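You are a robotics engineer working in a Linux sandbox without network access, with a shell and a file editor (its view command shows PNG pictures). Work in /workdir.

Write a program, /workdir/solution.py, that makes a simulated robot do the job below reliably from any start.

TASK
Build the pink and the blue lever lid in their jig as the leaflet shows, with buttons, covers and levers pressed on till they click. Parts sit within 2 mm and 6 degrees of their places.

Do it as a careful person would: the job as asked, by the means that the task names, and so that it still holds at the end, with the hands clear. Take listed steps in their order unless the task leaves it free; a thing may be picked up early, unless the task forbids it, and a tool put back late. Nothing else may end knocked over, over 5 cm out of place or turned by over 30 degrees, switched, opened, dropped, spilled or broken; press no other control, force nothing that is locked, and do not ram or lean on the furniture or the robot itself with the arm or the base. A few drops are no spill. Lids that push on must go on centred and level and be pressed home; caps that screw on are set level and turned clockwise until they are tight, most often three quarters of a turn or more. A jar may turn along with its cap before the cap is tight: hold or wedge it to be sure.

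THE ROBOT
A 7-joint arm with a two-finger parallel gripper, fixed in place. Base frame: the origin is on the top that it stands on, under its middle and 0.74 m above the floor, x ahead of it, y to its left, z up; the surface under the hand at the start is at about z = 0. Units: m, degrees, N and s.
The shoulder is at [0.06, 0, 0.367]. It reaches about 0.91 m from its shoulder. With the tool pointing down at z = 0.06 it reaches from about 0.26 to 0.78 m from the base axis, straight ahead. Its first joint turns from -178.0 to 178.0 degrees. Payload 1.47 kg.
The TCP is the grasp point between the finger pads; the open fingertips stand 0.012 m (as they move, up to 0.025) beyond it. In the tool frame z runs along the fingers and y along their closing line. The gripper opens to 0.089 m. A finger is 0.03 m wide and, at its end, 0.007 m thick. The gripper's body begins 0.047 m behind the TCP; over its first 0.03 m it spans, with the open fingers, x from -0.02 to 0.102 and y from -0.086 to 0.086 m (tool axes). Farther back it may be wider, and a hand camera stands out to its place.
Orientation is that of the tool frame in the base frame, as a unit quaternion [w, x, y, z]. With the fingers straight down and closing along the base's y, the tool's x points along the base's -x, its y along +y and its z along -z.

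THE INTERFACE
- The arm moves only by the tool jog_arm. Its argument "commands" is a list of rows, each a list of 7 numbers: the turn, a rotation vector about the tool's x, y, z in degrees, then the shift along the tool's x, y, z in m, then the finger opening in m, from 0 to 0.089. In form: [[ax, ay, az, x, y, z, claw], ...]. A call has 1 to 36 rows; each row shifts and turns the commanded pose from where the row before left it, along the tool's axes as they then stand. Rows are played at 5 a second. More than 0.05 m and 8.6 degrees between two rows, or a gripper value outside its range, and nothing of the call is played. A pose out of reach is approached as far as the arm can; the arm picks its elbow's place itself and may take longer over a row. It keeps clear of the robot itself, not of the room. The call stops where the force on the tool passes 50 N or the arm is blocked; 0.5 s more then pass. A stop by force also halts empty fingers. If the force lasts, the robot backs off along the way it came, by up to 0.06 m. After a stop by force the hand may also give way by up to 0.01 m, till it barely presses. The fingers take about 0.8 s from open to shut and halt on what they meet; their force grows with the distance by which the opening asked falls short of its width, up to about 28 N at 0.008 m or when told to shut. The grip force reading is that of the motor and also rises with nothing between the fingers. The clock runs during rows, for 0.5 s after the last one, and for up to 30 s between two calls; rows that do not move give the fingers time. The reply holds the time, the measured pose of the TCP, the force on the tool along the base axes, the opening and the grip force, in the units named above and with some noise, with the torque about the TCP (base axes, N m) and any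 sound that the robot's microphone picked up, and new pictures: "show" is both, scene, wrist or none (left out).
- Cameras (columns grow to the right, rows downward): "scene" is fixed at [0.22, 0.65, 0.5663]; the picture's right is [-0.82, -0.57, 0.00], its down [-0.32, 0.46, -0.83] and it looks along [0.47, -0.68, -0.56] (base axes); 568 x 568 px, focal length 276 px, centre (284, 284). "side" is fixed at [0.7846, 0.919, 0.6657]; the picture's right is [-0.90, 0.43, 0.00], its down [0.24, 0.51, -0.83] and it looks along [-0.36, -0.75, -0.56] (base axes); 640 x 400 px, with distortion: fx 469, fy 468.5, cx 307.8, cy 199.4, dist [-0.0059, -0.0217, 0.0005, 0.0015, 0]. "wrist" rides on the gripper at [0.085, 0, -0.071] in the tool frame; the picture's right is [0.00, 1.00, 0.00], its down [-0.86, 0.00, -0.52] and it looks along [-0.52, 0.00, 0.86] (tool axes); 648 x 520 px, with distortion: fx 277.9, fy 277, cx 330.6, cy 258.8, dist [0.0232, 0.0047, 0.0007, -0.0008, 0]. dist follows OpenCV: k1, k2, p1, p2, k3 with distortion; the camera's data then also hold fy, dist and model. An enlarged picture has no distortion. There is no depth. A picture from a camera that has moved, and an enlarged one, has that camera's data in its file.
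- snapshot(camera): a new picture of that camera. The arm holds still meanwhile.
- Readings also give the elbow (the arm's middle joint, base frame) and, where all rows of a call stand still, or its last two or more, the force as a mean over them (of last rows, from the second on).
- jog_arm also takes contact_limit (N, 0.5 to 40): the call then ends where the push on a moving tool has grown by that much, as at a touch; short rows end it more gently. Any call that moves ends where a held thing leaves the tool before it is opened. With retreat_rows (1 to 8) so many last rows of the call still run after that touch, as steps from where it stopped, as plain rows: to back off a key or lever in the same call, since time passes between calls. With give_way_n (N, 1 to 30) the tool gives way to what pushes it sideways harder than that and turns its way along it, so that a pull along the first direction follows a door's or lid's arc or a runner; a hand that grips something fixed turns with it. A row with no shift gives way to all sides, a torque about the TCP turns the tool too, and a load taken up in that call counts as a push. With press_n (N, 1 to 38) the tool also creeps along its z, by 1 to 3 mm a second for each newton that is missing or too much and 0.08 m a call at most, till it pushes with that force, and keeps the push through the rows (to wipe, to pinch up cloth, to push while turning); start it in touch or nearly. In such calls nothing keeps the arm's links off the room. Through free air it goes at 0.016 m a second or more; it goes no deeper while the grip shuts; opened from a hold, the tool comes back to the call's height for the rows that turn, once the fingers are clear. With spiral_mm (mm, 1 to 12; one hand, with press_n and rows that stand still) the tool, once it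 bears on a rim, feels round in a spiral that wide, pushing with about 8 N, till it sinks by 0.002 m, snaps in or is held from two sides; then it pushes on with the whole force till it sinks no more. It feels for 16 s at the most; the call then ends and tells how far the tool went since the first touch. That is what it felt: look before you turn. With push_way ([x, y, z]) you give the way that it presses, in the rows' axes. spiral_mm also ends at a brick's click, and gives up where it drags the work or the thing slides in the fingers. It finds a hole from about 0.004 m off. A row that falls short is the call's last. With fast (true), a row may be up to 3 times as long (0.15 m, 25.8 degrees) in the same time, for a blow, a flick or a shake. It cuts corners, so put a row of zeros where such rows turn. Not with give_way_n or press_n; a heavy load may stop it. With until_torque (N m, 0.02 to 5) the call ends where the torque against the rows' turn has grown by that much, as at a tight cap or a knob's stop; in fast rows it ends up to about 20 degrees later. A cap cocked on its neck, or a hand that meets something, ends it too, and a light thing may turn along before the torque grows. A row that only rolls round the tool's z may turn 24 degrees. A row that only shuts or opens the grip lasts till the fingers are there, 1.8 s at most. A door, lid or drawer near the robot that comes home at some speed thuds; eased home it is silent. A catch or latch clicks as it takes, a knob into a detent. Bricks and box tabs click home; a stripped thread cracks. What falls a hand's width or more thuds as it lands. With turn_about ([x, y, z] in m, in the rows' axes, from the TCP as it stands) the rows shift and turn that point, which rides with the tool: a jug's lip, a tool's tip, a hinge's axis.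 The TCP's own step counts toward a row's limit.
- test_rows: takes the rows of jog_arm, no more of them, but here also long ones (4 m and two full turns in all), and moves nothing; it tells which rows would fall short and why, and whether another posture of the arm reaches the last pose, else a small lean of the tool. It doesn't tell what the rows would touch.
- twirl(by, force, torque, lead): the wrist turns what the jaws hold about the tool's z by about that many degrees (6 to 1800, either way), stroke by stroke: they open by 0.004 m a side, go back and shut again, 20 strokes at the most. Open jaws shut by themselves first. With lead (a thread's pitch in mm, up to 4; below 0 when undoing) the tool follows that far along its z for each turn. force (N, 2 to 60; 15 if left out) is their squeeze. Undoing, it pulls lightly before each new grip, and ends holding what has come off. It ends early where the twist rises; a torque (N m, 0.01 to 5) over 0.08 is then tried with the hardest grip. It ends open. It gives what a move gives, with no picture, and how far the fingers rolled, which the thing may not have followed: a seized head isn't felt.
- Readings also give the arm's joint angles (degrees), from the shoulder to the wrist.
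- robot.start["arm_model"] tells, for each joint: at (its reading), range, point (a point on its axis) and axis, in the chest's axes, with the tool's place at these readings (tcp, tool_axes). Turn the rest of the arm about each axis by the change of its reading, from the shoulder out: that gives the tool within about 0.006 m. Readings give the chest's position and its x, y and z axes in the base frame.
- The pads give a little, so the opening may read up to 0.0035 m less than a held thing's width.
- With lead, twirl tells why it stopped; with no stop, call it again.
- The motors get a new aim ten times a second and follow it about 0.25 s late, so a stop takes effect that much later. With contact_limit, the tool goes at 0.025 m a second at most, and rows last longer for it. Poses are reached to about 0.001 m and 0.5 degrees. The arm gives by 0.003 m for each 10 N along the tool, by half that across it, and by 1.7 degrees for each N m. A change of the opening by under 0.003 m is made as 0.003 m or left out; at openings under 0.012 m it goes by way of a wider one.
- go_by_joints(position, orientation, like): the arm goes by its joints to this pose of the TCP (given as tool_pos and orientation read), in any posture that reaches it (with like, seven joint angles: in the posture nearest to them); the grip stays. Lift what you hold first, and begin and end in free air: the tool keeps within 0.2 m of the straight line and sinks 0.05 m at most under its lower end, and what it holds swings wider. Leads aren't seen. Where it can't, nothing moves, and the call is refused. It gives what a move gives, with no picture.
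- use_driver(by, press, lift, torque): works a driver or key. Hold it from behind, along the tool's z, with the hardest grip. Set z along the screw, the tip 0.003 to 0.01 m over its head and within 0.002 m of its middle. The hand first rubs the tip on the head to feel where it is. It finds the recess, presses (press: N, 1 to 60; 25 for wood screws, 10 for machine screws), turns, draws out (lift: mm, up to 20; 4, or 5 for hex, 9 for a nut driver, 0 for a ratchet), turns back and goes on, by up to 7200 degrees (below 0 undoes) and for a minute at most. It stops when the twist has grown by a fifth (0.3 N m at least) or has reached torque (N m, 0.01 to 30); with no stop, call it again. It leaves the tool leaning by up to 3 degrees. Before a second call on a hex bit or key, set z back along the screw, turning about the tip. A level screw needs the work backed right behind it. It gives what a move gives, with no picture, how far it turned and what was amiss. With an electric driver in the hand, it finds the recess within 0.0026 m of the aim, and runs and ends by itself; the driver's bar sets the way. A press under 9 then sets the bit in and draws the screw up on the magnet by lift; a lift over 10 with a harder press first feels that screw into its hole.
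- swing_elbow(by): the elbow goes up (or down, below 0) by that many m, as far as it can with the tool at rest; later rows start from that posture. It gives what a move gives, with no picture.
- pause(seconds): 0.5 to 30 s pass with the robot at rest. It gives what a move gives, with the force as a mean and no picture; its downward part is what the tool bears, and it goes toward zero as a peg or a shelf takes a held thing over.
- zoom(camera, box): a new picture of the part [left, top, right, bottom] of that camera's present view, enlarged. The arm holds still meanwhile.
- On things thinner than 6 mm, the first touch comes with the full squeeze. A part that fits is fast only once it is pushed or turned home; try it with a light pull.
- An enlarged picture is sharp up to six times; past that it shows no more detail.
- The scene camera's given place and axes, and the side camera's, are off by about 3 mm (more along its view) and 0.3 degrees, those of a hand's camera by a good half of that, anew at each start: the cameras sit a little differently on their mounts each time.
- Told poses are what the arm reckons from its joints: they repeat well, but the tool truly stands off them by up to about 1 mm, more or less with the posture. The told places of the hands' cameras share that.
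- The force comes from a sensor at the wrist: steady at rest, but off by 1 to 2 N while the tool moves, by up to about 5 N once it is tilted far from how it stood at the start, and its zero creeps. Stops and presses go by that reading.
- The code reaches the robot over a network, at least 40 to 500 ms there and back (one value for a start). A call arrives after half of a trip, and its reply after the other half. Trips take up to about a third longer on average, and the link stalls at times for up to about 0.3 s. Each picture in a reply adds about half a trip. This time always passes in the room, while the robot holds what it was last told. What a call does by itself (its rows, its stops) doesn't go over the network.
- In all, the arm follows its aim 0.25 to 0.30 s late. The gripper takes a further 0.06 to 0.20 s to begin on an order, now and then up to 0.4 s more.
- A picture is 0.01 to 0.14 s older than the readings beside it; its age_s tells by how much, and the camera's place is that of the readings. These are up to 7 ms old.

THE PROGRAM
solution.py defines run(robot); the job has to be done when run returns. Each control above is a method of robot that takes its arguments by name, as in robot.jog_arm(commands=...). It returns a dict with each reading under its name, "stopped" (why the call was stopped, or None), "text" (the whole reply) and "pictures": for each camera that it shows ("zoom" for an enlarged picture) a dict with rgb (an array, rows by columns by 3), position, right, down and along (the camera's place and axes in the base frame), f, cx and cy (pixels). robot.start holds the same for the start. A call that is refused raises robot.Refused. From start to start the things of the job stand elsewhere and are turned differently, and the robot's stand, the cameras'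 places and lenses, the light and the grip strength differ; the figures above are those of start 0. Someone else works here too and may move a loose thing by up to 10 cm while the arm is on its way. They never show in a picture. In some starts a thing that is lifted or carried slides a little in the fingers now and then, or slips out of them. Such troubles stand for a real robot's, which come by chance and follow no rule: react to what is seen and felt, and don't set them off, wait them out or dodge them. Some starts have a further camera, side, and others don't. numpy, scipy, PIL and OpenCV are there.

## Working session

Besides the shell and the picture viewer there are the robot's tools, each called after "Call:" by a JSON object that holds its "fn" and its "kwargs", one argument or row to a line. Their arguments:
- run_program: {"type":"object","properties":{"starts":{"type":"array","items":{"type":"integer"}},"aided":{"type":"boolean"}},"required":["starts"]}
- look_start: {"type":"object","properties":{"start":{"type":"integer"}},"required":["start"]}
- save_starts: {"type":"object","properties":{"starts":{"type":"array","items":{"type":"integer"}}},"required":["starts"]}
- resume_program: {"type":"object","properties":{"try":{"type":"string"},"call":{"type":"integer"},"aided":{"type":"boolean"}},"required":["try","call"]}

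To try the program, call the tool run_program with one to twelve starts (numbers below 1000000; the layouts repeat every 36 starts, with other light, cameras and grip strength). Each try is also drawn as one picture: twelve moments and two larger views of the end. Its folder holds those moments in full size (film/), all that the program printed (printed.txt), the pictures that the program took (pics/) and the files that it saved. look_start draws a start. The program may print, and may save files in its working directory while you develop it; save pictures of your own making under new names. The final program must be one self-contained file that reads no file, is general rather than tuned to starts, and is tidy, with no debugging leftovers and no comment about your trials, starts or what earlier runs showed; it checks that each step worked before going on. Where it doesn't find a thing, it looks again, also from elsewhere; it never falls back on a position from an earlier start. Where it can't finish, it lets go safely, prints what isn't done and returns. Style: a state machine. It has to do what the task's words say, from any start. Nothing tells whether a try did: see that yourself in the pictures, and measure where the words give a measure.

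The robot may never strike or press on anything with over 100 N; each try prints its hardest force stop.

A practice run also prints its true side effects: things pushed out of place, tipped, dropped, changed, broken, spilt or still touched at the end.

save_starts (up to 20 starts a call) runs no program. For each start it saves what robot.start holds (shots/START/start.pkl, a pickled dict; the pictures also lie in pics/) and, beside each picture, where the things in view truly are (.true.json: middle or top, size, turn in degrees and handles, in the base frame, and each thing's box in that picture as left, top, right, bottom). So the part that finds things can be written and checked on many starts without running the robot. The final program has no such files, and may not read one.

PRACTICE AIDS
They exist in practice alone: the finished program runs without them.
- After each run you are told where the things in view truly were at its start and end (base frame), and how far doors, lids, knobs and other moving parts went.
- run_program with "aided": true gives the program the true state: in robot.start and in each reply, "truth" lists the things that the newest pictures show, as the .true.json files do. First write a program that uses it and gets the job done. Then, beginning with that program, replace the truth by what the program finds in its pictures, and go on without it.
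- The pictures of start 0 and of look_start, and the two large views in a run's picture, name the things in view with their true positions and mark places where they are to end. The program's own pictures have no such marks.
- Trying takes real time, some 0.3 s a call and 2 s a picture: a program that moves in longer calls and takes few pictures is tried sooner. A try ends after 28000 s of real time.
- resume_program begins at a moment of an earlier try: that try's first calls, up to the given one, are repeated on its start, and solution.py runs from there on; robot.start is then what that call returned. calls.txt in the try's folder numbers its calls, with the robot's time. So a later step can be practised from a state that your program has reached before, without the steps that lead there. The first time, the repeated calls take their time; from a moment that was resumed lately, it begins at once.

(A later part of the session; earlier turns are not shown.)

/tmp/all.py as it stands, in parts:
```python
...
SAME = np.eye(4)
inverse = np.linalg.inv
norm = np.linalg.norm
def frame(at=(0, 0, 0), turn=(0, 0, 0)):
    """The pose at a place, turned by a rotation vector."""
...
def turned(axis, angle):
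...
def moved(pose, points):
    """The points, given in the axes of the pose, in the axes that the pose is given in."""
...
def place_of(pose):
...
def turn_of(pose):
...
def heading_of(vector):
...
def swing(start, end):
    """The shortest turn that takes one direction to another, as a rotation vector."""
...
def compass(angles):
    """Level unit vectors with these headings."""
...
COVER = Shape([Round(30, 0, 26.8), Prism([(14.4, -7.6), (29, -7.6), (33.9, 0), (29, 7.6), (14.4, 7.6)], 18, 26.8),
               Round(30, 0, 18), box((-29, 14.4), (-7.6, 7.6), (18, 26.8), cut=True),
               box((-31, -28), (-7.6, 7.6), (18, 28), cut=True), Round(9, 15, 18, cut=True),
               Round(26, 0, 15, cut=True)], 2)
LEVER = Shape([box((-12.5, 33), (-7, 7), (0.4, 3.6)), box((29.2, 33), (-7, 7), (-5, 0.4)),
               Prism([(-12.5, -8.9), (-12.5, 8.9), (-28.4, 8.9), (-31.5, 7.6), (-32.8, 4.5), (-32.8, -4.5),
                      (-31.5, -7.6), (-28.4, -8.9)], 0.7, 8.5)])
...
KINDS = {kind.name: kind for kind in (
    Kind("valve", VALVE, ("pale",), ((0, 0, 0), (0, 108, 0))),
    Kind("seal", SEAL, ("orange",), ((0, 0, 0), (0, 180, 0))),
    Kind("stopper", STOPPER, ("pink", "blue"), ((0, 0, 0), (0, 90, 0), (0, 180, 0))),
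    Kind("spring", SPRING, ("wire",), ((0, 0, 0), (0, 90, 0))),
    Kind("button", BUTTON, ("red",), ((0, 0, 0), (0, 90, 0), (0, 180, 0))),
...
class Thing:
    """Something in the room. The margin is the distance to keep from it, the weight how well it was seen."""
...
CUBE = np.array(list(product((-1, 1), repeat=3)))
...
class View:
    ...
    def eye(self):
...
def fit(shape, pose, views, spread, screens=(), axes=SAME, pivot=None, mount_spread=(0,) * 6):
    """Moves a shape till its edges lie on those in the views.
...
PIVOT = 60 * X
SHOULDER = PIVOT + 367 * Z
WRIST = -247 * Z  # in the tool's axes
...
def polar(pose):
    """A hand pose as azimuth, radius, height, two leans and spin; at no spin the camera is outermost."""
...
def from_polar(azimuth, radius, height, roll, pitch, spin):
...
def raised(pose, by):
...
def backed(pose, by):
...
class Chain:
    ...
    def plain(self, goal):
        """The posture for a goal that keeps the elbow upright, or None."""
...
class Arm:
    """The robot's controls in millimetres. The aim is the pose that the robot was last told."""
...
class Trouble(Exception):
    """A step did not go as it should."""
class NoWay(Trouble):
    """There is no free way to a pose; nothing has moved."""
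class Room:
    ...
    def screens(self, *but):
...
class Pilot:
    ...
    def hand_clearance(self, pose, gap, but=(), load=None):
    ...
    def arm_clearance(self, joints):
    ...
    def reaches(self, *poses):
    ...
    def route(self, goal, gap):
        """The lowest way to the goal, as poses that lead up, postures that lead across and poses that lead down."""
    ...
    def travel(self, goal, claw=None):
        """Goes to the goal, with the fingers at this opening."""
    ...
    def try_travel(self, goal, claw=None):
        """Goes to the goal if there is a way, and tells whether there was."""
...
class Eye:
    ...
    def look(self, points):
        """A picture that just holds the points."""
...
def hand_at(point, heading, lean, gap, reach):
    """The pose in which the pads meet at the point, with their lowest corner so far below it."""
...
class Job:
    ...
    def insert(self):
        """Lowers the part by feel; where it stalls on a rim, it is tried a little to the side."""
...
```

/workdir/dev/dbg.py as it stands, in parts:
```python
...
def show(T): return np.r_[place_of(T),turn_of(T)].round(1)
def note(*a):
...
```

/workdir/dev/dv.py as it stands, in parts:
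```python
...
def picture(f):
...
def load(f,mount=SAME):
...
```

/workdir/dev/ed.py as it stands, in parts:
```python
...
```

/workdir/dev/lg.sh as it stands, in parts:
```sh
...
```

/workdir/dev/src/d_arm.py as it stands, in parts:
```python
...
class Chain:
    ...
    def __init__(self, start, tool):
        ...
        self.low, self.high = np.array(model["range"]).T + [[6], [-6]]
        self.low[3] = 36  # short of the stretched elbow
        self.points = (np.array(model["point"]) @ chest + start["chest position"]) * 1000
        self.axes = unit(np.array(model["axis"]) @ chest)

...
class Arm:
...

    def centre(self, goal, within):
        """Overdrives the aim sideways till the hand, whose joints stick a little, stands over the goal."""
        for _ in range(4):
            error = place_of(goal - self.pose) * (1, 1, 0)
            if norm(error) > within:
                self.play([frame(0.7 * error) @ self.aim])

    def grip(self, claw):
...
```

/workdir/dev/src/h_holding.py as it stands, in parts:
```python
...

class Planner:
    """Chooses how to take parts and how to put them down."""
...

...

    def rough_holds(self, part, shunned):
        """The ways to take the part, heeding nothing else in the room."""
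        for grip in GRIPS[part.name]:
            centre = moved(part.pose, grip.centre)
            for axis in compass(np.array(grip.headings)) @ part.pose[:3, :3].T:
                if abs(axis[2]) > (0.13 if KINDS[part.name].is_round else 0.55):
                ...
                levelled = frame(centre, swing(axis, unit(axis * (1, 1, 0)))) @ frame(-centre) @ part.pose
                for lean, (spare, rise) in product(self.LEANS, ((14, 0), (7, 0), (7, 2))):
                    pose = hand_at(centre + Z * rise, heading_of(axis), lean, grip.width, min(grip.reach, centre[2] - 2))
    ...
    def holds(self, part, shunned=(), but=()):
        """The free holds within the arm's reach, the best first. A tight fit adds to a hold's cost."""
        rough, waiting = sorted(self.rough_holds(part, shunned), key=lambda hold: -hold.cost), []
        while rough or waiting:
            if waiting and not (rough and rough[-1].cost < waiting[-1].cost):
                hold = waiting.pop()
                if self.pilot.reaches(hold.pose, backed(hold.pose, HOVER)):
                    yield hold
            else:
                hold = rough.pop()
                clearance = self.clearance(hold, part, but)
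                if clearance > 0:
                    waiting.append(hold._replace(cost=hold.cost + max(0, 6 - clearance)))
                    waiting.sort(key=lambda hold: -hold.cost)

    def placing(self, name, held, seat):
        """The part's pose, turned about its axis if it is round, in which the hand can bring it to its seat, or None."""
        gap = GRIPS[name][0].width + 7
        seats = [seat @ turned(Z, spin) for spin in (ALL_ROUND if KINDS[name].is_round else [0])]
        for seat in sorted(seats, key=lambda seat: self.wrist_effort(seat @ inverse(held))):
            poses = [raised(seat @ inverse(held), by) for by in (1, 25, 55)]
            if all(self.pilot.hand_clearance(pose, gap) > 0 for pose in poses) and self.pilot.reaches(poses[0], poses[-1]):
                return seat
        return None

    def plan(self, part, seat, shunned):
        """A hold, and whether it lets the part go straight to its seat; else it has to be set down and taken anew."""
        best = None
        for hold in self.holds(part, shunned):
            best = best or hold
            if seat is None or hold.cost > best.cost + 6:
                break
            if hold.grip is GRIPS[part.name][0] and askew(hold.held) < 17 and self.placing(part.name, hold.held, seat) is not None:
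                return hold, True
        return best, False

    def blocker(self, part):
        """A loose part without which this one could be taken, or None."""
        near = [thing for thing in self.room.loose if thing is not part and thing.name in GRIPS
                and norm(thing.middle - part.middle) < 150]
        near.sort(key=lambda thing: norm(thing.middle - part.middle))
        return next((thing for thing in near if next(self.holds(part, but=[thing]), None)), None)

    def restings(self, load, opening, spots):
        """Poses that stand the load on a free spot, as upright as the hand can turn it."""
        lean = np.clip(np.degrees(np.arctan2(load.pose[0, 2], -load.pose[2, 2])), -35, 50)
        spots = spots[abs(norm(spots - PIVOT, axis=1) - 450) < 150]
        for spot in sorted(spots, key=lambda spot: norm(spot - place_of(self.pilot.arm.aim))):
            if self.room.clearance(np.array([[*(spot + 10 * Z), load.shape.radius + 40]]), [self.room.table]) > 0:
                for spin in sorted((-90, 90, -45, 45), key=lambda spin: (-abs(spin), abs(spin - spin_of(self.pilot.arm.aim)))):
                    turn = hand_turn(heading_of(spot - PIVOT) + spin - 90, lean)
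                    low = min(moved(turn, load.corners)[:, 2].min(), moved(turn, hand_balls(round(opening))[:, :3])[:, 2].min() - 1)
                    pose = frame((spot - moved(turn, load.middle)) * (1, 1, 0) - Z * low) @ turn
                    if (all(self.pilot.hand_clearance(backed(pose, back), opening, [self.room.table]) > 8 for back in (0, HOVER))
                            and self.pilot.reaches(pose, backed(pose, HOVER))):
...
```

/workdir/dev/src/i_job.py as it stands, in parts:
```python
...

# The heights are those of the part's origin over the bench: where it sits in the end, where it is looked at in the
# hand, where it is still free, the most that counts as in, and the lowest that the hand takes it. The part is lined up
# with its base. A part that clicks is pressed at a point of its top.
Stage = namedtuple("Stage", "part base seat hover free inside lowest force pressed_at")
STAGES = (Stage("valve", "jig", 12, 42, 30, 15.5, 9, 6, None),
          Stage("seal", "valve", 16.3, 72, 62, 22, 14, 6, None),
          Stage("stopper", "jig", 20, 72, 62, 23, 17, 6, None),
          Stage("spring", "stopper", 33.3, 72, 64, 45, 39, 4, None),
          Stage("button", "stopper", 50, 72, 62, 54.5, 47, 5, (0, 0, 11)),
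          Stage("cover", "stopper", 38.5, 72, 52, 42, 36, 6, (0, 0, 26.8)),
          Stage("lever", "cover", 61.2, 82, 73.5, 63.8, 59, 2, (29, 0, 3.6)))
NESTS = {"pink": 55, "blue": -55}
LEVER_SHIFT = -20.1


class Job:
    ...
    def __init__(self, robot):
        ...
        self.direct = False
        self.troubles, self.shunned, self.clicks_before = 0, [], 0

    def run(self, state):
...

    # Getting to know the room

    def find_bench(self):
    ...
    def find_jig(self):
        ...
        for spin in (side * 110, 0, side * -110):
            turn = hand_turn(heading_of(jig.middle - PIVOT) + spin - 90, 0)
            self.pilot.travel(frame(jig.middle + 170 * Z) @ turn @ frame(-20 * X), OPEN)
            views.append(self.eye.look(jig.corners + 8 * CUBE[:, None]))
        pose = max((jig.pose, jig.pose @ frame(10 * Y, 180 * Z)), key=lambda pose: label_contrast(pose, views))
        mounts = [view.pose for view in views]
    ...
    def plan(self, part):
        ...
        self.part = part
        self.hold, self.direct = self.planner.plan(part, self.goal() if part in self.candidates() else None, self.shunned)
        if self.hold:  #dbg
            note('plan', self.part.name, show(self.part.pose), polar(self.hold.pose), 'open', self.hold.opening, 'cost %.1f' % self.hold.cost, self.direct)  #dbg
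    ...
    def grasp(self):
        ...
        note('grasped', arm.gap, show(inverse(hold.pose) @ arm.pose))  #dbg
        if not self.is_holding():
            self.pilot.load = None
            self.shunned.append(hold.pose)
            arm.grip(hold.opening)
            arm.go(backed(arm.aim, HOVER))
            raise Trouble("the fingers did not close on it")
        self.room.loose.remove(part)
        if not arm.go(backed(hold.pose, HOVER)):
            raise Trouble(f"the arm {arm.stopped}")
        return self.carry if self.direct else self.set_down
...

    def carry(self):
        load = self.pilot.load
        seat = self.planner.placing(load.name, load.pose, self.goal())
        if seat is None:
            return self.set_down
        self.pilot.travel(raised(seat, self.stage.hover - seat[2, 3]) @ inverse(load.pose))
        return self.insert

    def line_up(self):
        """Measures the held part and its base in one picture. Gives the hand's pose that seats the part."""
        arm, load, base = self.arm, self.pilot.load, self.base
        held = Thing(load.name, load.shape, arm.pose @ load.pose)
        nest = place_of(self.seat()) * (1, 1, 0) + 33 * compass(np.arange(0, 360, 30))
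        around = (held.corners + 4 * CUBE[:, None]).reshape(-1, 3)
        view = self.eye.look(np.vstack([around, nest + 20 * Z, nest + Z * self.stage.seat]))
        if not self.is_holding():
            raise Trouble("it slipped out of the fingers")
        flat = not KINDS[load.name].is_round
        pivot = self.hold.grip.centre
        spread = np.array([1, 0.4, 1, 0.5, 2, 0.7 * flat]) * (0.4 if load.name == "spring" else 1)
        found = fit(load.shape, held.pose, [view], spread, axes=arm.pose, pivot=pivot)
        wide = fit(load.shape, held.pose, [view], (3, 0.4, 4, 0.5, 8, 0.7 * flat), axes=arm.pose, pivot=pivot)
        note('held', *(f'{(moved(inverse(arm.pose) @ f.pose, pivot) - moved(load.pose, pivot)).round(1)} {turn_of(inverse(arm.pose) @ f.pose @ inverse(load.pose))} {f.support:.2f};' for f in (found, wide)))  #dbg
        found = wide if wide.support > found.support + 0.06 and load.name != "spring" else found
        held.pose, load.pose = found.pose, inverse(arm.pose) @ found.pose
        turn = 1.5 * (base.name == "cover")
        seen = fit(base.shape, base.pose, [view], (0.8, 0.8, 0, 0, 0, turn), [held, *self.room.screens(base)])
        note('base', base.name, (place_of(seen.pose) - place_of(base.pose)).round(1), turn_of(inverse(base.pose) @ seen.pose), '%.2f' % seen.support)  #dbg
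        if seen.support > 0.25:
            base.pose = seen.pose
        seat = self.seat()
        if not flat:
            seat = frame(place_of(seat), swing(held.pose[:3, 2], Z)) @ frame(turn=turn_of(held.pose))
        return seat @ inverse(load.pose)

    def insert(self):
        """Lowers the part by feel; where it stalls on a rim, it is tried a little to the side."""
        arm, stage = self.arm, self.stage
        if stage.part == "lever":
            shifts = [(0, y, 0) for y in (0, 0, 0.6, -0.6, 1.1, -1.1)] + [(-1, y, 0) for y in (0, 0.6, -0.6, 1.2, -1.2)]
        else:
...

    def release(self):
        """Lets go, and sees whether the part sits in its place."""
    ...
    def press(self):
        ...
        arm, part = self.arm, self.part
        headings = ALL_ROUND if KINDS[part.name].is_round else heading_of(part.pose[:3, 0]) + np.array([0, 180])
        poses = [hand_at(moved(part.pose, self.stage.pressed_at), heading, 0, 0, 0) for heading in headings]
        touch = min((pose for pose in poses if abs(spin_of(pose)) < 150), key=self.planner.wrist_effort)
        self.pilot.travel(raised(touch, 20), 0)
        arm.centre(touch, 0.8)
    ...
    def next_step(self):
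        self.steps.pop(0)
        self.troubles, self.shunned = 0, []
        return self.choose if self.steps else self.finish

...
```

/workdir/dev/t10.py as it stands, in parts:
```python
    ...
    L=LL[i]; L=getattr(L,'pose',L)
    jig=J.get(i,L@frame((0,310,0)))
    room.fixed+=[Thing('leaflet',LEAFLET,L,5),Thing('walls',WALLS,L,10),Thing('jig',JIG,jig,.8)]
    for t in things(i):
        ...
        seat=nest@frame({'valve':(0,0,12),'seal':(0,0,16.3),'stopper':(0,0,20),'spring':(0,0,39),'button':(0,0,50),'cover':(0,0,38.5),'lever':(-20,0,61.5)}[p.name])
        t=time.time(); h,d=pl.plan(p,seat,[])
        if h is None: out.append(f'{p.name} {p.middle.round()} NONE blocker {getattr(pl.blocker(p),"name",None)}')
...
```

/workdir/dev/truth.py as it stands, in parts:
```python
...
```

View /tmp/a.png

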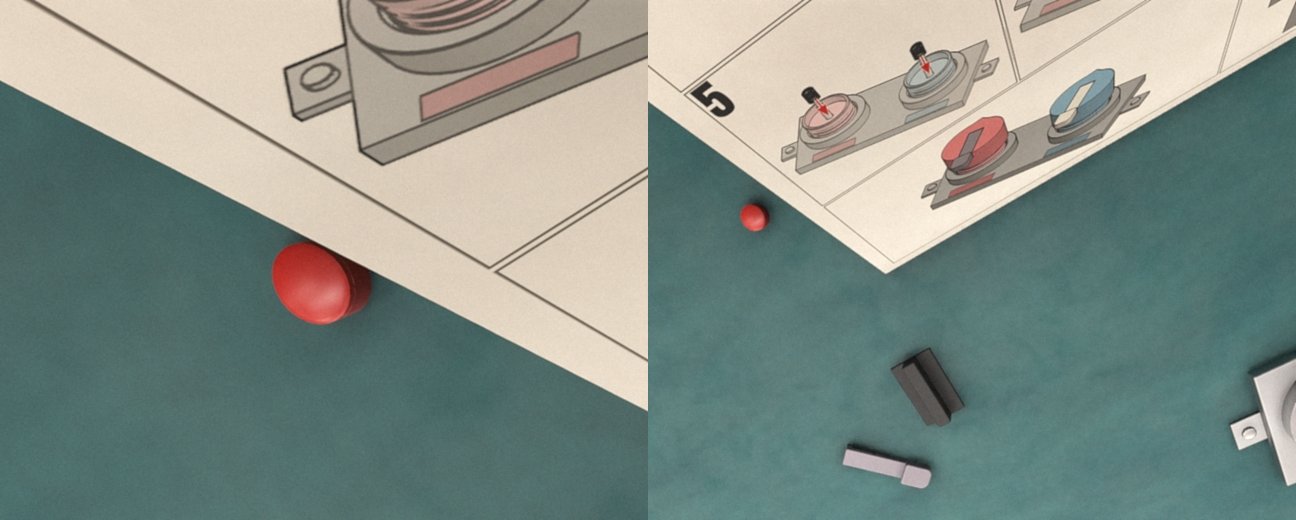

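```bash
cd /workdir/dev; cat > t19.py <<'EOF'
from t18 import *
arm,room,pilot,pl,L,J=world('018_start3',3)
c=np.array([845,64,5.5])
for roll in (0,8,-8,15,-15,25,-25):
    best=[]
    for heading in range(0,360,5):
        for lean in range(-35,66,5):
            pose=hand_at(c,heading,lean,14,3)
            pose=frame(c,compass(heading+90)*roll)@frame(-c)@pose
            d=norm(moved(pose,WRIST)-SHOULDER)
            if d>726: continue
            cl=pilot.hand_clearance(pose,21,[room.table])
            if cl>-3:
                j=arm.chain.plain(pose)
                if j is not None: best.append((round(float(cl),1),heading,lean,round(d),round(pilot.arm_clearance(j)),round(float(pilot.hand_clearance(backed(pose,30),21,[room.table])),1),round(float(pilot.hand_clearance(backed(pose,60),21,[room.table])),1),round(j[6])))
    print(roll,len(best),sorted(best)[::-1][:6])
EOF
python3 t19.py
```

```text
0 7 [(5.7, 225, 60, 698, 40, 21.3, 27.2, 116), (4.8, 225, 65, 700, 40, 21.2, 27.1, 121), (2.7, 225, 55, 698, 40, 20.0, 27.2, 110), (1.0, 230, 60, 682, 40, 15.6, 21.5, 120), (0.1, 230, 65, 683, 40, 15.3, 21.2, 126), (-0.8, 225, 50, 700, 40, 16.7, 27.3, 103)]
8 9 [(6.3, 220, 60, 698, 40, 17.6, 24.5, 126), (5.2, 220, 65, 703, 40, 18.6, 25.5, 129), (3.6, 215, 50, 707, 40, 19.3, 26.6, 113), (3.4, 220, 55, 694, 40, 16.6, 23.4, 122), (1.3, 225, 60, 681, 40, 13.4, 19.7, 130), (0.7, 225, 65, 686, 40, 14.2, 20.4, 135)]
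-8 7 [(5.6, 230, 60, 699, 40, 20.9, 27.7, 107), (4.3, 230, 65, 697, 40, 19.8, 26.5, 113), (2.7, 230, 55, 702, 40, 20.0, 28.9, 100), (1.0, 235, 60, 682, 40, 15.4, 22.2, 111), (-0.6, 235, 65, 680, 40, 14.1, 20.8, 119), (-0.8, 230, 50, 706, 40, 18.3, 30.0, 92)]
15 7 [(5.7, 215, 60, 700, 40, 15.7, 23.3, 135), (3.1, 215, 55, 693, 40, 13.9, 21.3, 132), (2.0, 220, 60, 683, 40, 11.3, 18.3, 139), (1.6, 220, 65, 691, 40, 12.8, 19.9, 142), (-1.3, 220, 55, 678, 40, 9.9, 16.7, 135), (-2.5, 75, -35, 694, 40, 5.6, 21.9, -126)]
-15 9 [(4.8, 235, 60, 697, 40, 20.4, 27.7, 100), (3.3, 235, 65, 693, 40, 18.4, 25.6, 108), (2.8, 235, 55, 702, 40, 20.9, 30.0, 92), (0.1, 240, 60, 680, 40, 15.1, 22.4, 105), (-0.5, 240, 55, 686, 40, 17.3, 24.5, 96), (-1.6, 240, 45, 704, 40, 16.9, 29.7, 77)]
25 8 [(4.7, 205, 55, 704, 40, 14.4, 23.0, 144), (3.2, 210, 60, 698, 40, 12.5, 20.9, 149), (0.8, 210, 55, 687, 40, 9.7, 17.8, 148), (0.4, 215, 65, 693, 38, 10.3, 18.3, 154), (0.3, 205, 50, 693, 40, 11.3, 19.7, 143), (-1.0, 215, 60, 681, 40, 7.8, 15.6, 153)]
-25 33 [(5.8, 240, 60, 700, 40, 22.4, 30.4, 90), (4.8, 10, -35, 708, 40, 13.5, 22.1, -47), (4.1, 240, 65, 693, 38, 19.2, 26.9, 99), (2.7, 245, 55, 692, 40, 20.5, 28.4, 86), (2.2, 245, 50, 702, 40, 20.3, 32.2, 76), (1.7, 10, -30, 700, 40, 9.7, 18.3, -50)]
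```

```bash
cd /workdir/dev; python3 - <<'EOF'
from ed import sub
sub('h_holding.py','''    def rough_holds(self, part, shunned):
        """The ways to take the part, heeding nothing else in the room."""
        for grip in GRIPS[part.name]:
            centre = moved(part.pose, grip.centre)
            for axis in compass(np.array(grip.headings)) @ part.pose[:3, :3].T:''','''    def rough_holds(self, part, shunned, skew):
        """The ways to take the part, heeding nothing else in the room. The skew gives those between the usual ones."""
        for grip in GRIPS[part.name]:
            centre = moved(part.pose, grip.centre)
            for axis in compass(np.add(grip.headings, skew * (len(grip.headings) > 2))) @ part.pose[:3, :3].T:''')
sub('h_holding.py','''product(self.LEANS, ((14, 0), (7, 0), (7, 2))):''','''product(self.LEANS + skew * np.sign(self.LEANS), ((14, 0), (7, 0), (7, 2))):''')
sub('h_holding.py','''        rough, waiting = sorted(self.rough_holds(part, shunned), key=lambda hold: -hold.cost), []
        while rough or waiting:
            if waiting and not (rough and rough[-1].cost < waiting[-1].cost):
                hold = waiting.pop()
                if self.pilot.reaches(hold.pose, backed(hold.pose, HOVER)):
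                    yield hold
            else:
                hold = rough.pop()
                clearance = self.clearance(hold, part, but)
                if clearance > 0:
                    waiting.append(hold._replace(cost=hold.cost + max(0, 6 - clearance)))
                    waiting.sort(key=lambda hold: -hold.cost)
''','''        for skew in (0, 5, -2.5, 2.5):
            rough, waiting = sorted(self.rough_holds(part, shunned, skew), key=lambda hold: -hold.cost), []
            while rough or waiting:
                if waiting and not (rough and rough[-1].cost < waiting[-1].cost):
                    hold = waiting.pop()
                    if self.pilot.reaches(hold.pose, backed(hold.pose, HOVER)):
                        yield hold
                else:
                    hold = rough.pop()
                    clearance = self.clearance(hold, part, but)
                    if clearance > 0:
                        waiting.append(hold._replace(cost=hold.cost + max(0, 6 - clearance)))
                        waiting.sort(key=lambda hold: -hold.cost)
''')
EOF
python3 - <<'EOF'
import pickle,json
J=pickle.load(open('/workdir/dev/jigs.pkl','rb')); print(list(J))
import sys; sys.path.insert(0,'/workdir/dev')
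from truth import things
print(things(3)[0]); print({t['name'] for t in things(3)})
EOF
sed -i "s/Thing('leaflet',LEAFLET,L,5)/Thing('leaflet',LEAFLET,L,2)/; s/    jig=J.get(i,L@frame((0,310,0)))/    tl=[t for t in things(i) if t['name']=='leaflet'][0]; L=frame(np.array(tl['centre'])*[1000,1000,0],Z*(tl['yaw']+180))@frame((0,2,0)); jig=J.get(i,L@frame((0,310,0)))/" t10.py; (python3 t10.py 0 1 2 3 4 5 6 7 8 > /tmp/o1 & python3 t10.py 9 10 11 12 13 14 15 16 17 > /tmp/o2; wait; cat /tmp/o1 /tmp/o2) | cut -c1-420
```

```text
[0, 10, 13, 2, 3, 4, 1]
{'name': 'lid valve', 'centre': [0.654, 0.371, 0.023], 'size': [0.035, 0.035, 0.046], 'yaw': -8.0, 'tilt': 0, 'foot_top_z': [0.0, 0.046], 'box': [177, 318, 191, 335]}
{'leaflet', 'lid cover', 'lid valve', 'valve seal', 'valve spring', 'lid stopper', 'lid lever', 'valve button'}
0 | 6.9s | spring [729. 387.] ASIDE lean28 sp14 c9.5 1.5s | cover [762. 223.] ASIDE lean56 sp14 c24.0 2.3s
1 | 3.7s | spring [442. 711.] ASIDE lean28 sp14 c10.1 0.9s | cover [254.  75.] direct lean14 sp14 c5.3 0.5s
2 | 2.9s | cover [756.   5.] direct lean14 sp14 c5.7 0.3s
3 | 4.2s | spring [279.  43.] direct lean14 sp14 c5.2 1.2s | button [845.  64.] ASIDE lean56 sp14 c23.7 1.0s
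4 | 2.9s | valve [ 104. -164.] direct lean14 sp14 c5.7 0.4s | button [ 751. -306.] direct lean14 sp14 c5.4 0.1s
5 | 5.7s | valve [ 173. -104.] ASIDE lean28 sp14 c10.7 2.1s | spring [185.  79.] ASIDE lean28 sp14 c11.2 2.2s
6 | 3.9s | seal [239. -59.] direct lean14 sp14 c5.7 1.2s | button [734. 110.] ASIDE lean28 sp14 c12.9 1.1s
9 | 2.1s | spring [ 366. -325.] direct lean14 sp14 c5.1 0.2s
10 | 9.5s | seal [426. 246.] direct lean14 sp14 c5.5 0.7s | spring [162.  12.] ASIDE lean28 sp7 c18.9 6.2s | cover [732. 321.] direct lean14 sp14 c5.4 0.1s | cover [274.   9.] direct lean14 sp14 c5.1 0.4s | lever [226. -70.] ASIDE lean33 sp14 c11.7 0.9s
11 | 3.7s | cover [222. -65.] direct lean14 sp14 c6.4 0.5s | lever [372.  -3.] direct lean9 sp14 c9.6 0.3sTraceback (most recent call last):
  File "/workdir/dev/t10.py", line 7, in <module>
    tl=[t for t in things(i) if t['name']=='leaflet'][0]; L=frame(np.array(tl['centre'])*[1000,1000,0],Z*(tl['yaw']+180))@frame((0,2,0)); jig=J.get(i,L@frame((0,310,0)))
       ~~~~~~~~~~~~~~~~~~~~~~~~~~~~~~~~~~~~~~~~~~~~~~^^^
IndexError: list index out of range
Traceback (most recent call last):
  File "/workdir/dev/t10.py", line 7, in <module>
    tl=[t for t in things(i) if t['name']=='leaflet'][0]; L=frame(np.array(tl['centre'])*[1000,1000,0],Z*(tl['yaw']+180))@frame((0,2,0)); jig=J.get(i,L@frame((0,310,0)))
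       ~~~~~~~~~~~~~~~~~~~~~~~~~~~~~~~~~~~~~~~~~~~~~~^^^
IndexError: list index out of range
```

```bash
cd /workdir/dev; sed -i "s/    tl=\[t for t in things(i) if t\['name'\]=='leaflet'\]\[0\]; L=frame(np.array(tl\['centre'\])\*\[1000,1000,0\],Z\*(tl\['yaw'\]+180))@frame((0,2,0));/    L=next((frame(np.array(tl['centre'])*[1000,1000,0],Z*(tl['yaw']+180))@frame((0,2,0)) for tl in things(i) if tl['name']=='leaflet'),L);/" t10.py; (python3 t10.py 7 8 12 13 > /tmp/o1 & python3 t10.py 14 15 16 17 > /tmp/o2; wait; cat /tmp/o1 /tmp/o2) | cut -c1-420; ./lg.sh 018_start2 'STATE choose lever blue' 'STATE set_down' 200 | head -20
```

```text
7 | 3.5s | button [189. -51.] ASIDE lean28 sp14 c11.9 1.6s
8 | 3.4s | seal [425. 696.] ASIDE lean28 sp14 c9.4 0.8s | valve [282.   4.] direct lean14 sp14 c5.0 0.8s
12 | 77.3s | spring [685. 421.] direct lean14 sp14 c5.3 0.2s | seal [303.  16.   6.] NONE blocker None | spring [195.  -7.] ASIDE lean28 sp14 c10.1 2.0s
13 | 7.0s | seal [665. 521.] ASIDE lean28 sp14 c10.0 0.8s | valve [249. 100.] direct lean14 sp14 c5.1 1.1s | seal [177.  25.] ASIDE lean28 sp14 c10.2 3.0s | cover [262.   1.] direct lean14 sp14 c5.9 0.9s
14 | 2.8s | lever [ 474. -113.] direct lean5 sp14 c6.4 0.1s
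15 | 2.2s
16 | 6.1s | seal [618. 462.] direct lean14 sp14 c5.1 0.3s | lever [229. 114.   4.] NONE blocker None
17 | 2.0s | cover [778.  75.] direct lean14 sp14 c5.0 0.1s
STATE choose lever blue 588 s
plan lever [258.8 -315.4 8.4 1.6 1.9 -45.1] [-58.9 342.4 39.7 -3.3 13.6 13.8] open 31.8 cost 8.0 True
STATE approach lever blue 589 s
v61  seen lever pale [256. -313.3 6.7 0.3 -1.3 -45.1] (981, 0.98, 1.0, 0.57) w3.9; rest black [259.9 -316. 0. 0. 0. 134.9] (459, 0.63, 0.39, 0.21) w0.2; doubts
v62  stereo [261. -317.6 15.9 -1.9 0.3 -44.9] 0.66; [261. -317.6 16. -1.9 0.3 -44.9] 0.66; [261. -317.6 16. -1.9 0.3 -44.9] 0.66;
plan lever [261. -317.6 16. -1.9 0.3 -44.9] [-58.6 349.5 43.1 -0. -0. 13.7] open 31.8 cost 3.9 True
STATE grasp lever blue 600 s
grasped 18.0 [0.1 -0. -0.1 0.3 0.1 0.1]
STATE carry lever blue 606 s
TROUBLE there is no free way for the arm
STATE recover lever blue 606 s
```

```bash
cd /workdir/dev; grep -B3 -A12 'STATE carry lever blue' ../runs/018_start2/log.txt | sed -e 's/  */ /g' | cut -c1-150 | head -24; awk '/STATE insert lever blue/{f=1} f' ../runs/018_start2/log.txt | head -2 | sed -e 's/  */ /g'; grep -E '^(leaflet|jig)' ../runs/018_start2/log.txt
```

```text
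 t524.6 [-58.6 349.6 43.2 0.3 -0.1 13.6] J [-60. 21. 1. 152. -2. 7. -13.] F [ 0.2 -0.5 0.2] g18.0 
grasped 18.0 [ 0.1 -0. -0.1 0.3 0.1 0.1]
 t525.6 [-58.6 349.3 103.1 -0.1 -0.1 13.6] J [-61. 8. 2. 154. -1. 18. -13.] F [ 0.1 -0.5 0.2] g18.0 
STATE carry lever blue 606 s
TROUBLE there is no free way for the arm
STATE recover lever blue 606 s
 t527.6 [-58.6 349.4 102.6 -0.1 -0.1 13.6] J [-61. 8. 2. 154. -1. 18. -13.] F [-0.1 -0.4 0.1] g18.0 
STATE set_down lever blue 608 s
 t530.1 [-43.3 345.4 102.8 -0.3 -0.2 94.2] J [-45. 7. 2. 155. -2. 18. -93.] F [ 0. -0.5 0.3] g18.0 
 t530.9 [-43.3 345.4 72.3 -0.3 -0.2 94.2] J [-44. 14. 1. 154. -2. 12. -92.] F [ 0.1 -0.4 0. ] g18.0 
 t533.5 [-43.3 345.5 32.1 -0.3 -0.1 94.7] J [-44. 24. 0. 152. -4. 4. -92.] F [ 0.1 -0.3 0.5] g18.0 stopped in row 7: the force on the tool changed by 
 t534.5 [-43.3 345.3 32.4 -0.3 -0.1 94.7] J [-44. 24. 0. 152. -4. 4. -92.] F [-0. -0.4 0.4] g30.0 
 t535.5 [-43.2 345.4 93.3 -0.2 -0.3 94.6] J [-46. 9. 2. 155. -2. 16. -93.] F [ 0.6 -0.5 0. ] g30.0 
 t536.5 [-43.2 345.5 92.8 -0.3 -0.1 94.6] J [-46. 10. 2. 154. -2. 16. -93.] F [ 0.3 -0.4 0.2] g30.0 
 view 63
 seen lever pale [ 327.9 -216.2 1.8 2.5 -3.7 51.3] (956, 0.93, 1.0, 0.79) w3.7; doubts
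--
 t552.2 [-43.4 345.8 27.3 -0.2 -0.2 94.8] J [-44. 25. -0. 152. -3. 3. -92.] F [ 0.2 -0.6 0.7] g18.0 
grasped 18.0 [ 0.1 0.2 -0.2 -0.2 -0.2 0. ]
 t553.2 [-43.4 345.2 87.2 -0.3 -0.1 94.7] J [-45. 11. 2. 154. -2. 15. -93.] F [ 0.2 -0.4 0.1] g18.0 
STATE carry lever blue 632 s
 t554.1 [-43.4 344.8 109.6 -0.3 -0.1 94.8] J [-45. 6. 2. 155. -1. 19. -94.] F [ 0.3 -0.5 0.1] g18.0 
 t557.4 [ -2.6 241.1 109.6 3.2 3.8 -42.2] J [ -5. -9. 2. 172. 10. 22. 33.] F [-0.1 -0.5 0.2] g18.0 
STATE insert lever blue 637 s
STATE insert lever blue 637 s
 t558.5 [ -2.6 241.4 109.6 3.2 3.8 -42.1] J [ -5. -9. 2. 172. 10. 22. 33.] F [-0.1 -0.5 0.2] g18.0 
leaflet [ 596.7 -230.6    0.     0.     0.    44.9] 0.4840083888587765
jig [371.3  -3.4   0.    0.    0.   45.1] 0.5953981255691821 0.4635618 [-0.1 -0.7 -1.   0.1 -0.  -0. ]
```

```bash
cd /workdir/dev; cat > t19.py <<'EOF'
from t18 import *
arm,room,pilot,pl,L,J=world('018_start2',2)
for x in (55,-55):
    n=J@frame((x,0,0),Z*-90); room.fixed.append(Thing('cover',COVER,raised(n,38.5),.8))
arm.aim=arm.pose=from_polar(-58.6,349.3,103.1,0,0,13.6); arm.joints=np.array([-61.,8,2,154,-1,18,-13]); arm.gap=18
lev=frame((261,-317.6,16),(-1.9,.3,-44.9)); held=inverse(from_polar(-58.6,349.5,43.1,0,0,13.7))@lev
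pilot.load=Thing('lever',LEVER,held)
seat=n@frame((-20.1,0,82)); goal=seat@inverse(held); print(polar(goal),arm.chain.plain(goal))
try: print(len(pilot.route(goal,18)))
except NoWay as e: print(e)
for h in (109,140,180):
    last=from_polar(*polar(goal)[:2],h,0,0,polar(goal)[5]); j=arm.chain.plain(last); print(j, pilot.hand_clearance(last,18,load=pilot.load), j is not None and pilot.arm_clearance(j))
EOF
python3 t19.py
```

```text
[ -2.31 239.06 109.3    1.64  -0.91 -42.58] None
there is no free way for the arm
None 10.802650950781292 False
None 40 False
[ -2.38 -33.09  -0.   173.38   0.    39.74  42.51] 40 27.196388318273023
```

```bash
cd /workdir/dev; cat > t19.py <<'EOF'
from t18 import *
print(start(0)['arm_model']['range'])
arm=Arm(Dummy(0)); arm.chain.high[3]=300
for z in (30,60,90,120,150,200,300):
    print(z,[(r,round(j[3])) for r in (160,180,200,220,240,260) if (j:=arm.chain.plain(from_polar(0,r,z,0,0,0))) is not None])
LL=pickle.load(open('leaflets.pkl','rb'))
for i in range(18):
    L=getattr(LL[i],'pose',LL[i]); print(i,moved(inverse(L),PIVOT).round(),end='; ')
J=pickle.load(open('jigs.pkl','rb'))
for i in J: print(i,show(inverse(getattr(LL[i],'pose',LL[i]))@J[i]), norm(place_of(J[i])-PIVOT))
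EOF
python3 t19.py; ./lg.sh 018_start5 'STATE find_jig' 'TROUBLE' | head
```

```text
[[-175.0, 175.0], [-116.0, 118.0], [-175.0, 175.0], [-3.0, 181.0], [-175.0, 175.0], [-95.0, 178.0], [-175.0, 175.0]]
30 [(160, 183), (180, 180), (200, 177), (220, 174), (240, 171), (260, 167)]
60 [(160, 187), (180, 184), (200, 180), (220, 177), (240, 173), (260, 170)]
90 [(160, 190), (180, 186), (200, 182), (220, 178), (240, 175), (260, 171)]
120 [(160, 192), (180, 187), (200, 183), (220, 179), (240, 175), (260, 171)]
150 [(160, 190), (180, 186), (200, 182), (220, 179), (240, 175), (260, 171)]
200 [(160, 185), (180, 182), (200, 178), (220, 175), (240, 172), (260, 168)]
300 [(160, 169), (180, 167), (200, 165), (220, 162), (240, 160), (260, 157)]
0 [-370.  383.    0.]; 1 [-399.  521.    0.]; 2 [-217.  542.    0.]; 3 [-345.  529.    0.]; 4 [-250.  524.    0.]; 5 [-218.  435.    0.]; 6 [-319.  464.    0.]; 7 [-175.  475.    0.]; 8 [-233.  512.    0.]; 9 [-228.  534.    0.]; 10 [-366.  345.    0.]; 11 [-264.  436.    0.]; 12 [-239.  426.    0.]; 13 [-389.  336.    0.]; 14 [-154.  517.    0.]; 15 [-261.  491.    0.]; 16 [-317.  382.    0.]; 17 [-217.  538.    0.]; 0 [ -2.9  313.22   0.     0.     0.     0.2 ] 374.07642204009034
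10 [  1.84 315.34   0.     0.     0.    -0.03] 369.5089869994361
13 [-20.25 300.4    0.     0.     0.    -1.87] 370.6372631324214
2 [ -0.58 319.     0.     0.     0.     0.17] 311.0879886008984
3 [-65.65 312.33   0.     0.     0.     0.75] 353.04417225147796
4 [  1.24 315.42   0.     0.     0.     0.02] 326.4781895065885
1 [-41.27 318.47   0.     0.     0.     0.28] 410.7990832039449
STATE find_jig valve pink 7 s
v1  seen jig grey [300.8 67.7 0. 0. 0. 44.9] (19318, 0.95, 1.0, 0.59) w1.5; doubts
```

```bash
cd /workdir/dev; python3 - <<'EOF'
from ed import sub
sub('d_arm.py','''        self.low[3] = 36  # short of the stretched elbow
''','''        self.low[3], self.high[3] = 36, self.high[3] + 4  # the elbow may fold nearly shut, but not stretch out
''')
sub('d_arm.py','''    def centre(self, goal, within):
        """Overdrives the aim sideways till the hand, whose joints stick a little, stands over the goal."""
        for _ in range(4):
            error = place_of(goal - self.pose) * (1, 1, 0)
            if norm(error) > within:
                self.play([frame(0.7 * error) @ self.aim])
''','''    def centre(self, goal, within, point=(0, 0, 0)):
        """Overdrives the aim sideways till this point of the hand, whose joints stick a little, stands as at the goal."""
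        for _ in range(4):
            error = (moved(goal, point) - moved(self.pose, point)) * (1, 1, 0)
            if norm(error) > within:
                self.play([frame(0.7 * error) @ self.aim])

    def rub(self, depth, radius):
        """Bears down and goes round a small circle, so that what is held slips off a rim."""
        low = raised(self.aim, -depth)
        self.play([low, *(frame(radius * way) @ low for way in compass(np.arange(0, 361, 45))), low])
''')
sub('h_holding.py','''    def placing(self, name, held, seat):
        """The part's pose, turned about its axis if it is round, in which the hand can bring it to its seat, or None."""
        gap = GRIPS[name][0].width + 7
        seats = [seat @ turned(Z, spin) for spin in (ALL_ROUND if KINDS[name].is_round else [0])]
        for seat in sorted(seats, key=lambda seat: self.wrist_effort(seat @ inverse(held))):
            poses = [raised(seat @ inverse(held), by) for by in (1, 25, 55)]
            if all(self.pilot.hand_clearance(pose, gap) > 0 for pose in poses) and self.pilot.reaches(poses[0], poses[-1]):
                return seat
        return None

    def plan(self, part, seat, shunned):
        """A hold, and whether it lets the part go straight to its seat; else it has to be set down and taken anew."""
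        best = None
        for hold in self.holds(part, shunned):
            best = best or hold
            if seat is None or hold.cost > best.cost + 6:
                break
            if hold.grip is GRIPS[part.name][0] and askew(hold.held) < 17 and self.placing(part.name, hold.held, seat) is not None:
                return hold, True
        return best, False
''','''    def placing(self, name, held, seat):
        """The part's pose, turned about its axis if it is round, in which the hand can bring it to its seat, or None."""
        gap = GRIPS[name][0].width + 7
        seats = [seat @ turned(Z, spin) for spin in (ALL_ROUND if KINDS[name].is_round else [0])]
        for seat in sorted(seats, key=lambda seat: self.wrist_effort(seat @ inverse(held))):
            poses = [raised(seat @ inverse(held), by) for by in (1, 25, 55)]
            if (all(is_roomy(pose) and self.pilot.hand_clearance(pose, gap) > 0 for pose in poses)
                    and self.pilot.reaches(*poses)):
                return seat
        return None

    def plan(self, part, seat, shunned, keen):
        """A hold, and whether it lets the part go straight to its seat; else it has to be set down and taken anew.

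        When keen, an awkward hold that leads to the seat is preferred to setting the part down.
        """
        best, tried = None, []
        for hold in self.holds(part, shunned):
            best = best or hold
            if seat is None or hold.cost > best.cost + (16 if keen else 7):
                break
            if hold.grip is GRIPS[part.name][0] and askew(hold.held) < (36 if keen else 20):
                key = hold.held[:3, 2] if KINDS[part.name].is_round else hold.held[:3, :3]
                if not any(np.allclose(key, old, atol=0.02) for old in tried):
                    tried.append(key)
                    if self.placing(part.name, hold.held, seat) is not None:
                        return hold, True
        return best, False

    def pressing(self, part, point):
        """The pose in which the shut fingers touch this point of the part from above."""
        headings = ALL_ROUND if KINDS[part.name].is_round else heading_of(part.pose[:3, 0]) + np.arange(0, 360, 90)
        for lean in (0, 8, 16, 24):
            poses = [hand_at(moved(part.pose, point), heading, sign * lean, 0, 0) for heading in headings for sign in (1, -1)]
            for pose in sorted(poses, key=self.wrist_effort):
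                if is_roomy(pose) and self.pilot.reaches(pose, raised(pose, 35)):
                    return pose
        raise NoWay("the hand cannot get at it to press it")
''')
sub('h_holding.py','''class Planner:''','''def is_roomy(pose):
    """Whether the wrist is far enough from the shoulder for small moves to all sides."""
    return norm(moved(pose, WRIST) - SHOULDER) > 232


class Planner:''')
s=open('src/i_job.py').read()
a=s.index('    def carry(self):'); b=s.index('    def release(self):')
s=s[:a]+'''    def carry(self):
        """Brings the part over its seat; the lever to one side of it, where it does not hide the cover."""
        load = self.pilot.load
        seat = self.planner.placing(load.name, load.pose, self.goal())
        if seat is None:
            return self.set_down
        aside = -0.8 * NESTS[self.colour] * self.jig.pose[:3, 0] * (load.name == "lever")
        self.pilot.travel(frame(aside + Z * (self.stage.hover - seat[2, 3])) @ seat @ inverse(load.pose))
        return self.line_up

    def line_up(self):
        """Measures the held part and its base in one picture."""
        arm, load, base = self.arm, self.pilot.load, self.base
        held = replace(load, pose=arm.pose @ load.pose)
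        nest = place_of(self.seat()) * (1, 1, 0) + 33 * compass(np.arange(0, 360, 30))
        around = (held.corners + 4 * CUBE[:, None]).reshape(-1, 3)
        under = base.corners if base.name == "cover" else np.vstack([nest + 20 * Z, nest + Z * self.stage.seat])
        view = self.eye.look(np.vstack([around, under]))
        self.check_grip()
        spread = np.array([0.3, 0.4, 2, 0.5, 2.5, 0.7 * (not KINDS[load.name].is_round)]) * (0.4 if load.name == "spring" else 1)
        found = fit(load.shape, held.pose, [view], spread, axes=arm.pose, pivot=self.hold.grip.centre)
        note('held', (moved(inverse(arm.pose) @ found.pose, self.hold.grip.centre) - moved(load.pose, self.hold.grip.centre)).round(1), turn_of(inverse(arm.pose) @ found.pose @ inverse(load.pose)), '%.2f' % found.support)  #dbg
        held.pose, load.pose = found.pose, inverse(arm.pose) @ found.pose
        turn = 2.5 * (base.name == "cover")
        seen = fit(base.shape, base.pose, [view], (0.8, 0.8, 0, 0, 0, turn), [held, *self.room.screens(base)])
        note('base', base.name, (place_of(seen.pose) - place_of(base.pose)).round(1), turn_of(inverse(base.pose) @ seen.pose), '%.2f' % seen.support)  #dbg
        if seen.support > 0.25:
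            base.pose = seen.pose
        return self.insert

    def insert(self):
        """Lowers the part by feel. Where it stalls on a rim, it is lined up anew and tried a little to the side."""
        arm, stage, load = self.arm, self.stage, self.pilot.load
        seat = self.seat() @ frame(stage.shifts[self.attempts])
        if KINDS[load.name].is_round:
            held = arm.pose @ load.pose
            seat = frame(place_of(seat), swing(held[:3, 2], Z)) @ frame(turn=turn_of(held))
        lead, tip = (HOOK, frame(HOOK, 8 * Y) @ frame(-HOOK)) if load.name == "lever" else (0 * Z, SAME)
        start = raised(seat @ tip @ inverse(load.pose), stage.free - stage.seat)
        self.clicks_before = arm.clicks
        if not arm.go(start):
            raise Trouble(f"the arm {arm.stopped}")
        arm.centre(start, 0.4, moved(load.pose, lead))
        if load.name == "lever":
            self.hook_in(load.pose @ inverse(tip) @ inverse(load.pose))
        else:
            self.push_in()
        note('insert', self.attempts, 'height %.1f' % self.height(), 'off', show(inverse(self.seat()) @ arm.pose @ load.pose))  #dbg
        self.check_grip()
        if self.height() < stage.inside:
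            return self.release
        arm.go(raised(arm.aim, stage.hover - self.height()))
        self.attempts += 1
        if self.attempts == len(stage.shifts):
            raise Trouble("it does not go in")
        return self.carry

    def height(self, point=(0, 0, 0)):
        """How high this point of the held part is."""
        return moved(self.arm.pose @ self.pilot.load.pose, point)[2]

    def lower(self, height, point=(0, 0, 0)):
        self.arm.feel(raised(self.arm.aim, height - self.height(point)), self.stage.force)

    def push_in(self):
        stage = self.stage
        self.lower(stage.lowest)
        if self.height() > stage.inside and stage.part != "spring":
            note('rub at %.1f' % self.height())  #dbg
            self.arm.rub(2, 0.8)
            self.lower(stage.lowest)

    def hook_in(self, levelling):
        """Dips the tipped lever's hook into the slot. Laid level from there, the lever turns the slot into line."""
        hooked = self.stage.seat + HOOK[2] + 1
        self.lower(hooked, HOOK)
        note('hook at %.1f' % (self.height(HOOK) - hooked), (moved(inverse(self.seat()) @ self.arm.pose @ self.pilot.load.pose, HOOK) - HOOK).round(1))  #dbg
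        if self.height(HOOK) < hooked + 3.5:
            self.arm.feel(self.arm.aim @ levelling, 6, 2)
            self.lower(self.stage.lowest)

'''+s[b:]
a=s.index('# The heights are those'); b=s.index('NESTS = ')
s=s[:a]+'''# The heights are those of the part's origin over the bench: where it sits in the end, where it is looked at in the
# hand, where it is still free, the most that counts as in, and the lowest that the hand takes it. The part is lined up
# with its base, and tried with one shift after another. A part that clicks is pressed at a point of its top.
Stage = namedtuple("Stage", "part base seat hover free inside lowest force shifts pressed_at")
ROUND_ABOUT = [0 * X, 0 * X, *1.2 * compass(np.arange(0, 720, 144))]
SIDE_TO_SIDE = [(x, y, 0) for x in (0, -0.8) for y in (0, 0, 0.6, -0.6, 1.1, -1.1)]
STAGES = (Stage("valve", "jig", 12, 42, 30, 15.5, 9, 6, ROUND_ABOUT, None),
          Stage("seal", "valve", 16.3, 72, 62, 22, 14, 6, ROUND_ABOUT, None),
          Stage("stopper", "jig", 20, 72, 62, 23, 17, 6, ROUND_ABOUT, None),
          Stage("spring", "stopper", 33.3, 72, 64, 45, 39, 4, ROUND_ABOUT[:2], None),
          Stage("button", "stopper", 50, 72, 62, 54, 47, 5, ROUND_ABOUT, (0, 0, 11)),
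          Stage("cover", "stopper", 38.5, 72, 52, 42, 36, 6, ROUND_ABOUT, (0, 0, 26.8)),
          Stage("lever", "cover", 61.2, 84, 74, 63.8, 59, 2, SIDE_TO_SIDE, (29, 0, 3.6)))
HOOK = np.array([31, 0, -3])
'''+s[b:]
open('src/i_job.py','w').write(s)
sub('i_job.py','''        self.troubles, self.shunned, self.clicks_before = 0, [], 0
''','''        self.troubles = self.attempts = self.set_downs = self.clicks_before = 0
        self.shunned = []
''')
sub('i_job.py','''        self.troubles, self.shunned = 0, []
''','''        self.troubles, self.set_downs, self.shunned = 0, 0, []
''')
sub('i_job.py','''    # Getting to know the room
''','''    def check_grip(self):
        if not self.is_holding():
            raise Trouble("it slipped out of the fingers")

    # Getting to know the room
''')
sub('i_job.py','''        if not self.is_holding():
            raise Trouble("it slipped out of the fingers")
        arm.grip(opening)
''','''        self.check_grip()
        arm.grip(opening)
        self.set_downs += 1
''')
sub('i_job.py','''        self.room.loose.remove(part)
        if not arm.go''','''        self.room.loose.remove(part)
        self.attempts = 0
        if not arm.go''')
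sub('i_job.py','''        self.hold, self.direct = self.planner.plan(part, self.goal() if part in self.candidates() else None, self.shunned)
''','''        goal = self.goal() if part in self.candidates() else None
        self.hold, self.direct = self.planner.plan(part, goal, self.shunned, self.set_downs > 0)
''')
sub('i_job.py','''            turn = hand_turn(heading_of(jig.middle - PIVOT) + spin - 90, 0)
            self.pilot.travel(frame(jig.middle + 170 * Z) @ turn @ frame(-20 * X), OPEN)
            views.append(self.eye.look(jig.corners + 8 * CUBE[:, None]))
''','''            azimuth = heading_of(jig.middle - PIVOT)
            poses = [frame(jig.middle + 170 * Z + out * compass(azimuth)) @ hand_turn(azimuth + spin - 90, 0) @ frame(-20 * X)
                     for out in (0, 25, 50, -25)]
            if any(is_roomy(pose) and self.pilot.try_travel(pose, OPEN) for pose in poses):
                views.append(self.eye.look(jig.corners + 8 * CUBE[:, None]))
        if len(views) < 2:
            raise Trouble("there is no place to look at the jig from")
''')
sub('i_job.py','''        headings = ALL_ROUND if KINDS[part.name].is_round else heading_of(part.pose[:3, 0]) + np.array([0, 180])
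        poses = [hand_at(moved(part.pose, self.stage.pressed_at), heading, 0, 0, 0) for heading in headings]
        touch = min((pose for pose in poses if abs(spin_of(pose)) < 150), key=self.planner.wrist_effort)
''','''        touch = self.planner.pressing(part, self.stage.pressed_at)
''')
EOF
grep -n "def hand_at" -A8 src/h_holding.py; sed -i 's/h,d=pl.plan(p,seat,\[\])/h,d=pl.plan(p,seat,[],False)/' t10.py
```

```text
25:def hand_at(point, heading, lean, gap, reach):
26-    """The pose in which the pads meet at the point, with their lowest corner so far below it."""
27-    sine, cosine = np.sin(np.radians(abs(lean))), np.cos(np.radians(lean))
28-    inset = min(15, reach / 2 / sine) if lean else 15
29-    pad = (np.sign(lean) * (inset - 15), 0, fingertip(gap) - (reach - inset * sine) / cosine)
30-    return frame(point) @ hand_turn(heading, lean) @ frame(np.negative(pad))
31-
32-
33-def askew(held):
```

```bash
cd /workdir/runs; for d in 018_start0 018_start2 018_start4; do awk '/STATE release lever/{f=1} f&&/^(seated|pressed)/' $d/log.txt; done; awk '/STATE press lever pink/{f=1} f' 018_start0/log.txt | head -16 | sed -e 's/  */ /g' -e 's/J \[[^]]*\]//' | cut -c1-110
```

```text
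seated [ 0.4  0.5 -0.2 -0.  -0.9 -0.5] 0.52 258
pressed 1 force 18.6 [ 0.4  0.4 -0.8]
seated [ 0.4 -0.3  0.   0.  -7.2 -0.1] 0.59 234
pressed 1 force 30.7 [ 0.8  0.8 -0.9]
seated [ 0.2  0.3 -0.5  0.1 -8.8 -0.5] 0.55 273
pressed 1 force 24.9 [ 0.3  1.2 -0.9]
seated [ 2.1 -0.2 -0.1 -0.  -7.7 -0.8] 0.56 232
pressed 1 force 16.2 [-0.4 -0.7 -0.9]
seated [ 1.   0.2 -0.2  0.1 -8.7  0.5] 0.48 234
pressed 1 force 12.9 [ 0.3  0.6 -0.9]
seated [ 1.5 -0.6 -0.  -0.1 -7.3  0.1] 0.55 222
pressed 1 force 28.7 [ 0.9  0.7 -0.8]
STATE press lever pink 909 s
 t789.2 [ 41.6 421.6 139.3 1.9 -0. 95.4]  F [-0.5 0.4 -0.7] g0.0 
 t791.8 [ 34. 430.6 139.3 0.2 -0.2 12.4]  F [-0.5 0.3 -0.6] g0.0 
 t792.6 [ 34. 431.6 109.9 0.2 -0.2 12.5]  F [-0.5 0.3 -0.6] g0.0 
 t793.5 [ 34. 430.5 109. 0.2 -0.2 12.5]  F [-0.6 0.4 -0.5] g0.0 
 t795.8 [ 34. 430.7 91.1 0.1 -0.2 12.7]  F [-0.8 0.3 0.4] g0.0 stopped in row 8: the force on the tool changed
 t796.7 [ 33.9 430.4 90.9 0.1 -0.2 12.6]  F [-0.4 0.1 1.6] g0.0 
 t797.6 [ 33.9 430.8 90.8 0.1 -0.2 12.6]  F [-1.1 -0.2 4.3] g0.0 
 t798.4 [ 33.9 430.9 90.6 0. -0.4 12.7]  F [-1.7 -0.8 8.2] g0.0 
 t799.3 [ 33.9 431.1 90.6 0. -0.4 12.7]  F [-2.7 -1.3 10.8] g0.0 
 t800.2 [ 33.9 431.1 90.4 0. -0.4 12.8]  F [-3.6 -1.8 13.2] g0.0 
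 t801.1 [ 33.9 431.2 90.3 0.1 -0.2 12.7]  F [-4.6 -2.7 15.7] g0.0 
 t802.0 [ 33.9 431.2 89.8 -0. -0.1 12.7]  F [-5.6 -3. 18.1] g0.0 snap 
pressed 1 force 18.6 [ 0.4 0.4 -0.8]
 t803.1 [ 33.9 430.1 123.8 0.1 -0.1 12.7]  F [-0.7 0. -0.9] g0.0 
STATE next_step lever pink 941 s
```

```bash
cd /workdir/dev; python3 - <<'EOF'
from ed import sub
sub('h_holding.py','np.arange(0, 360, 90)','np.array([0, 180])')
EOF
python3 build.py
```

```text
(no output)
```

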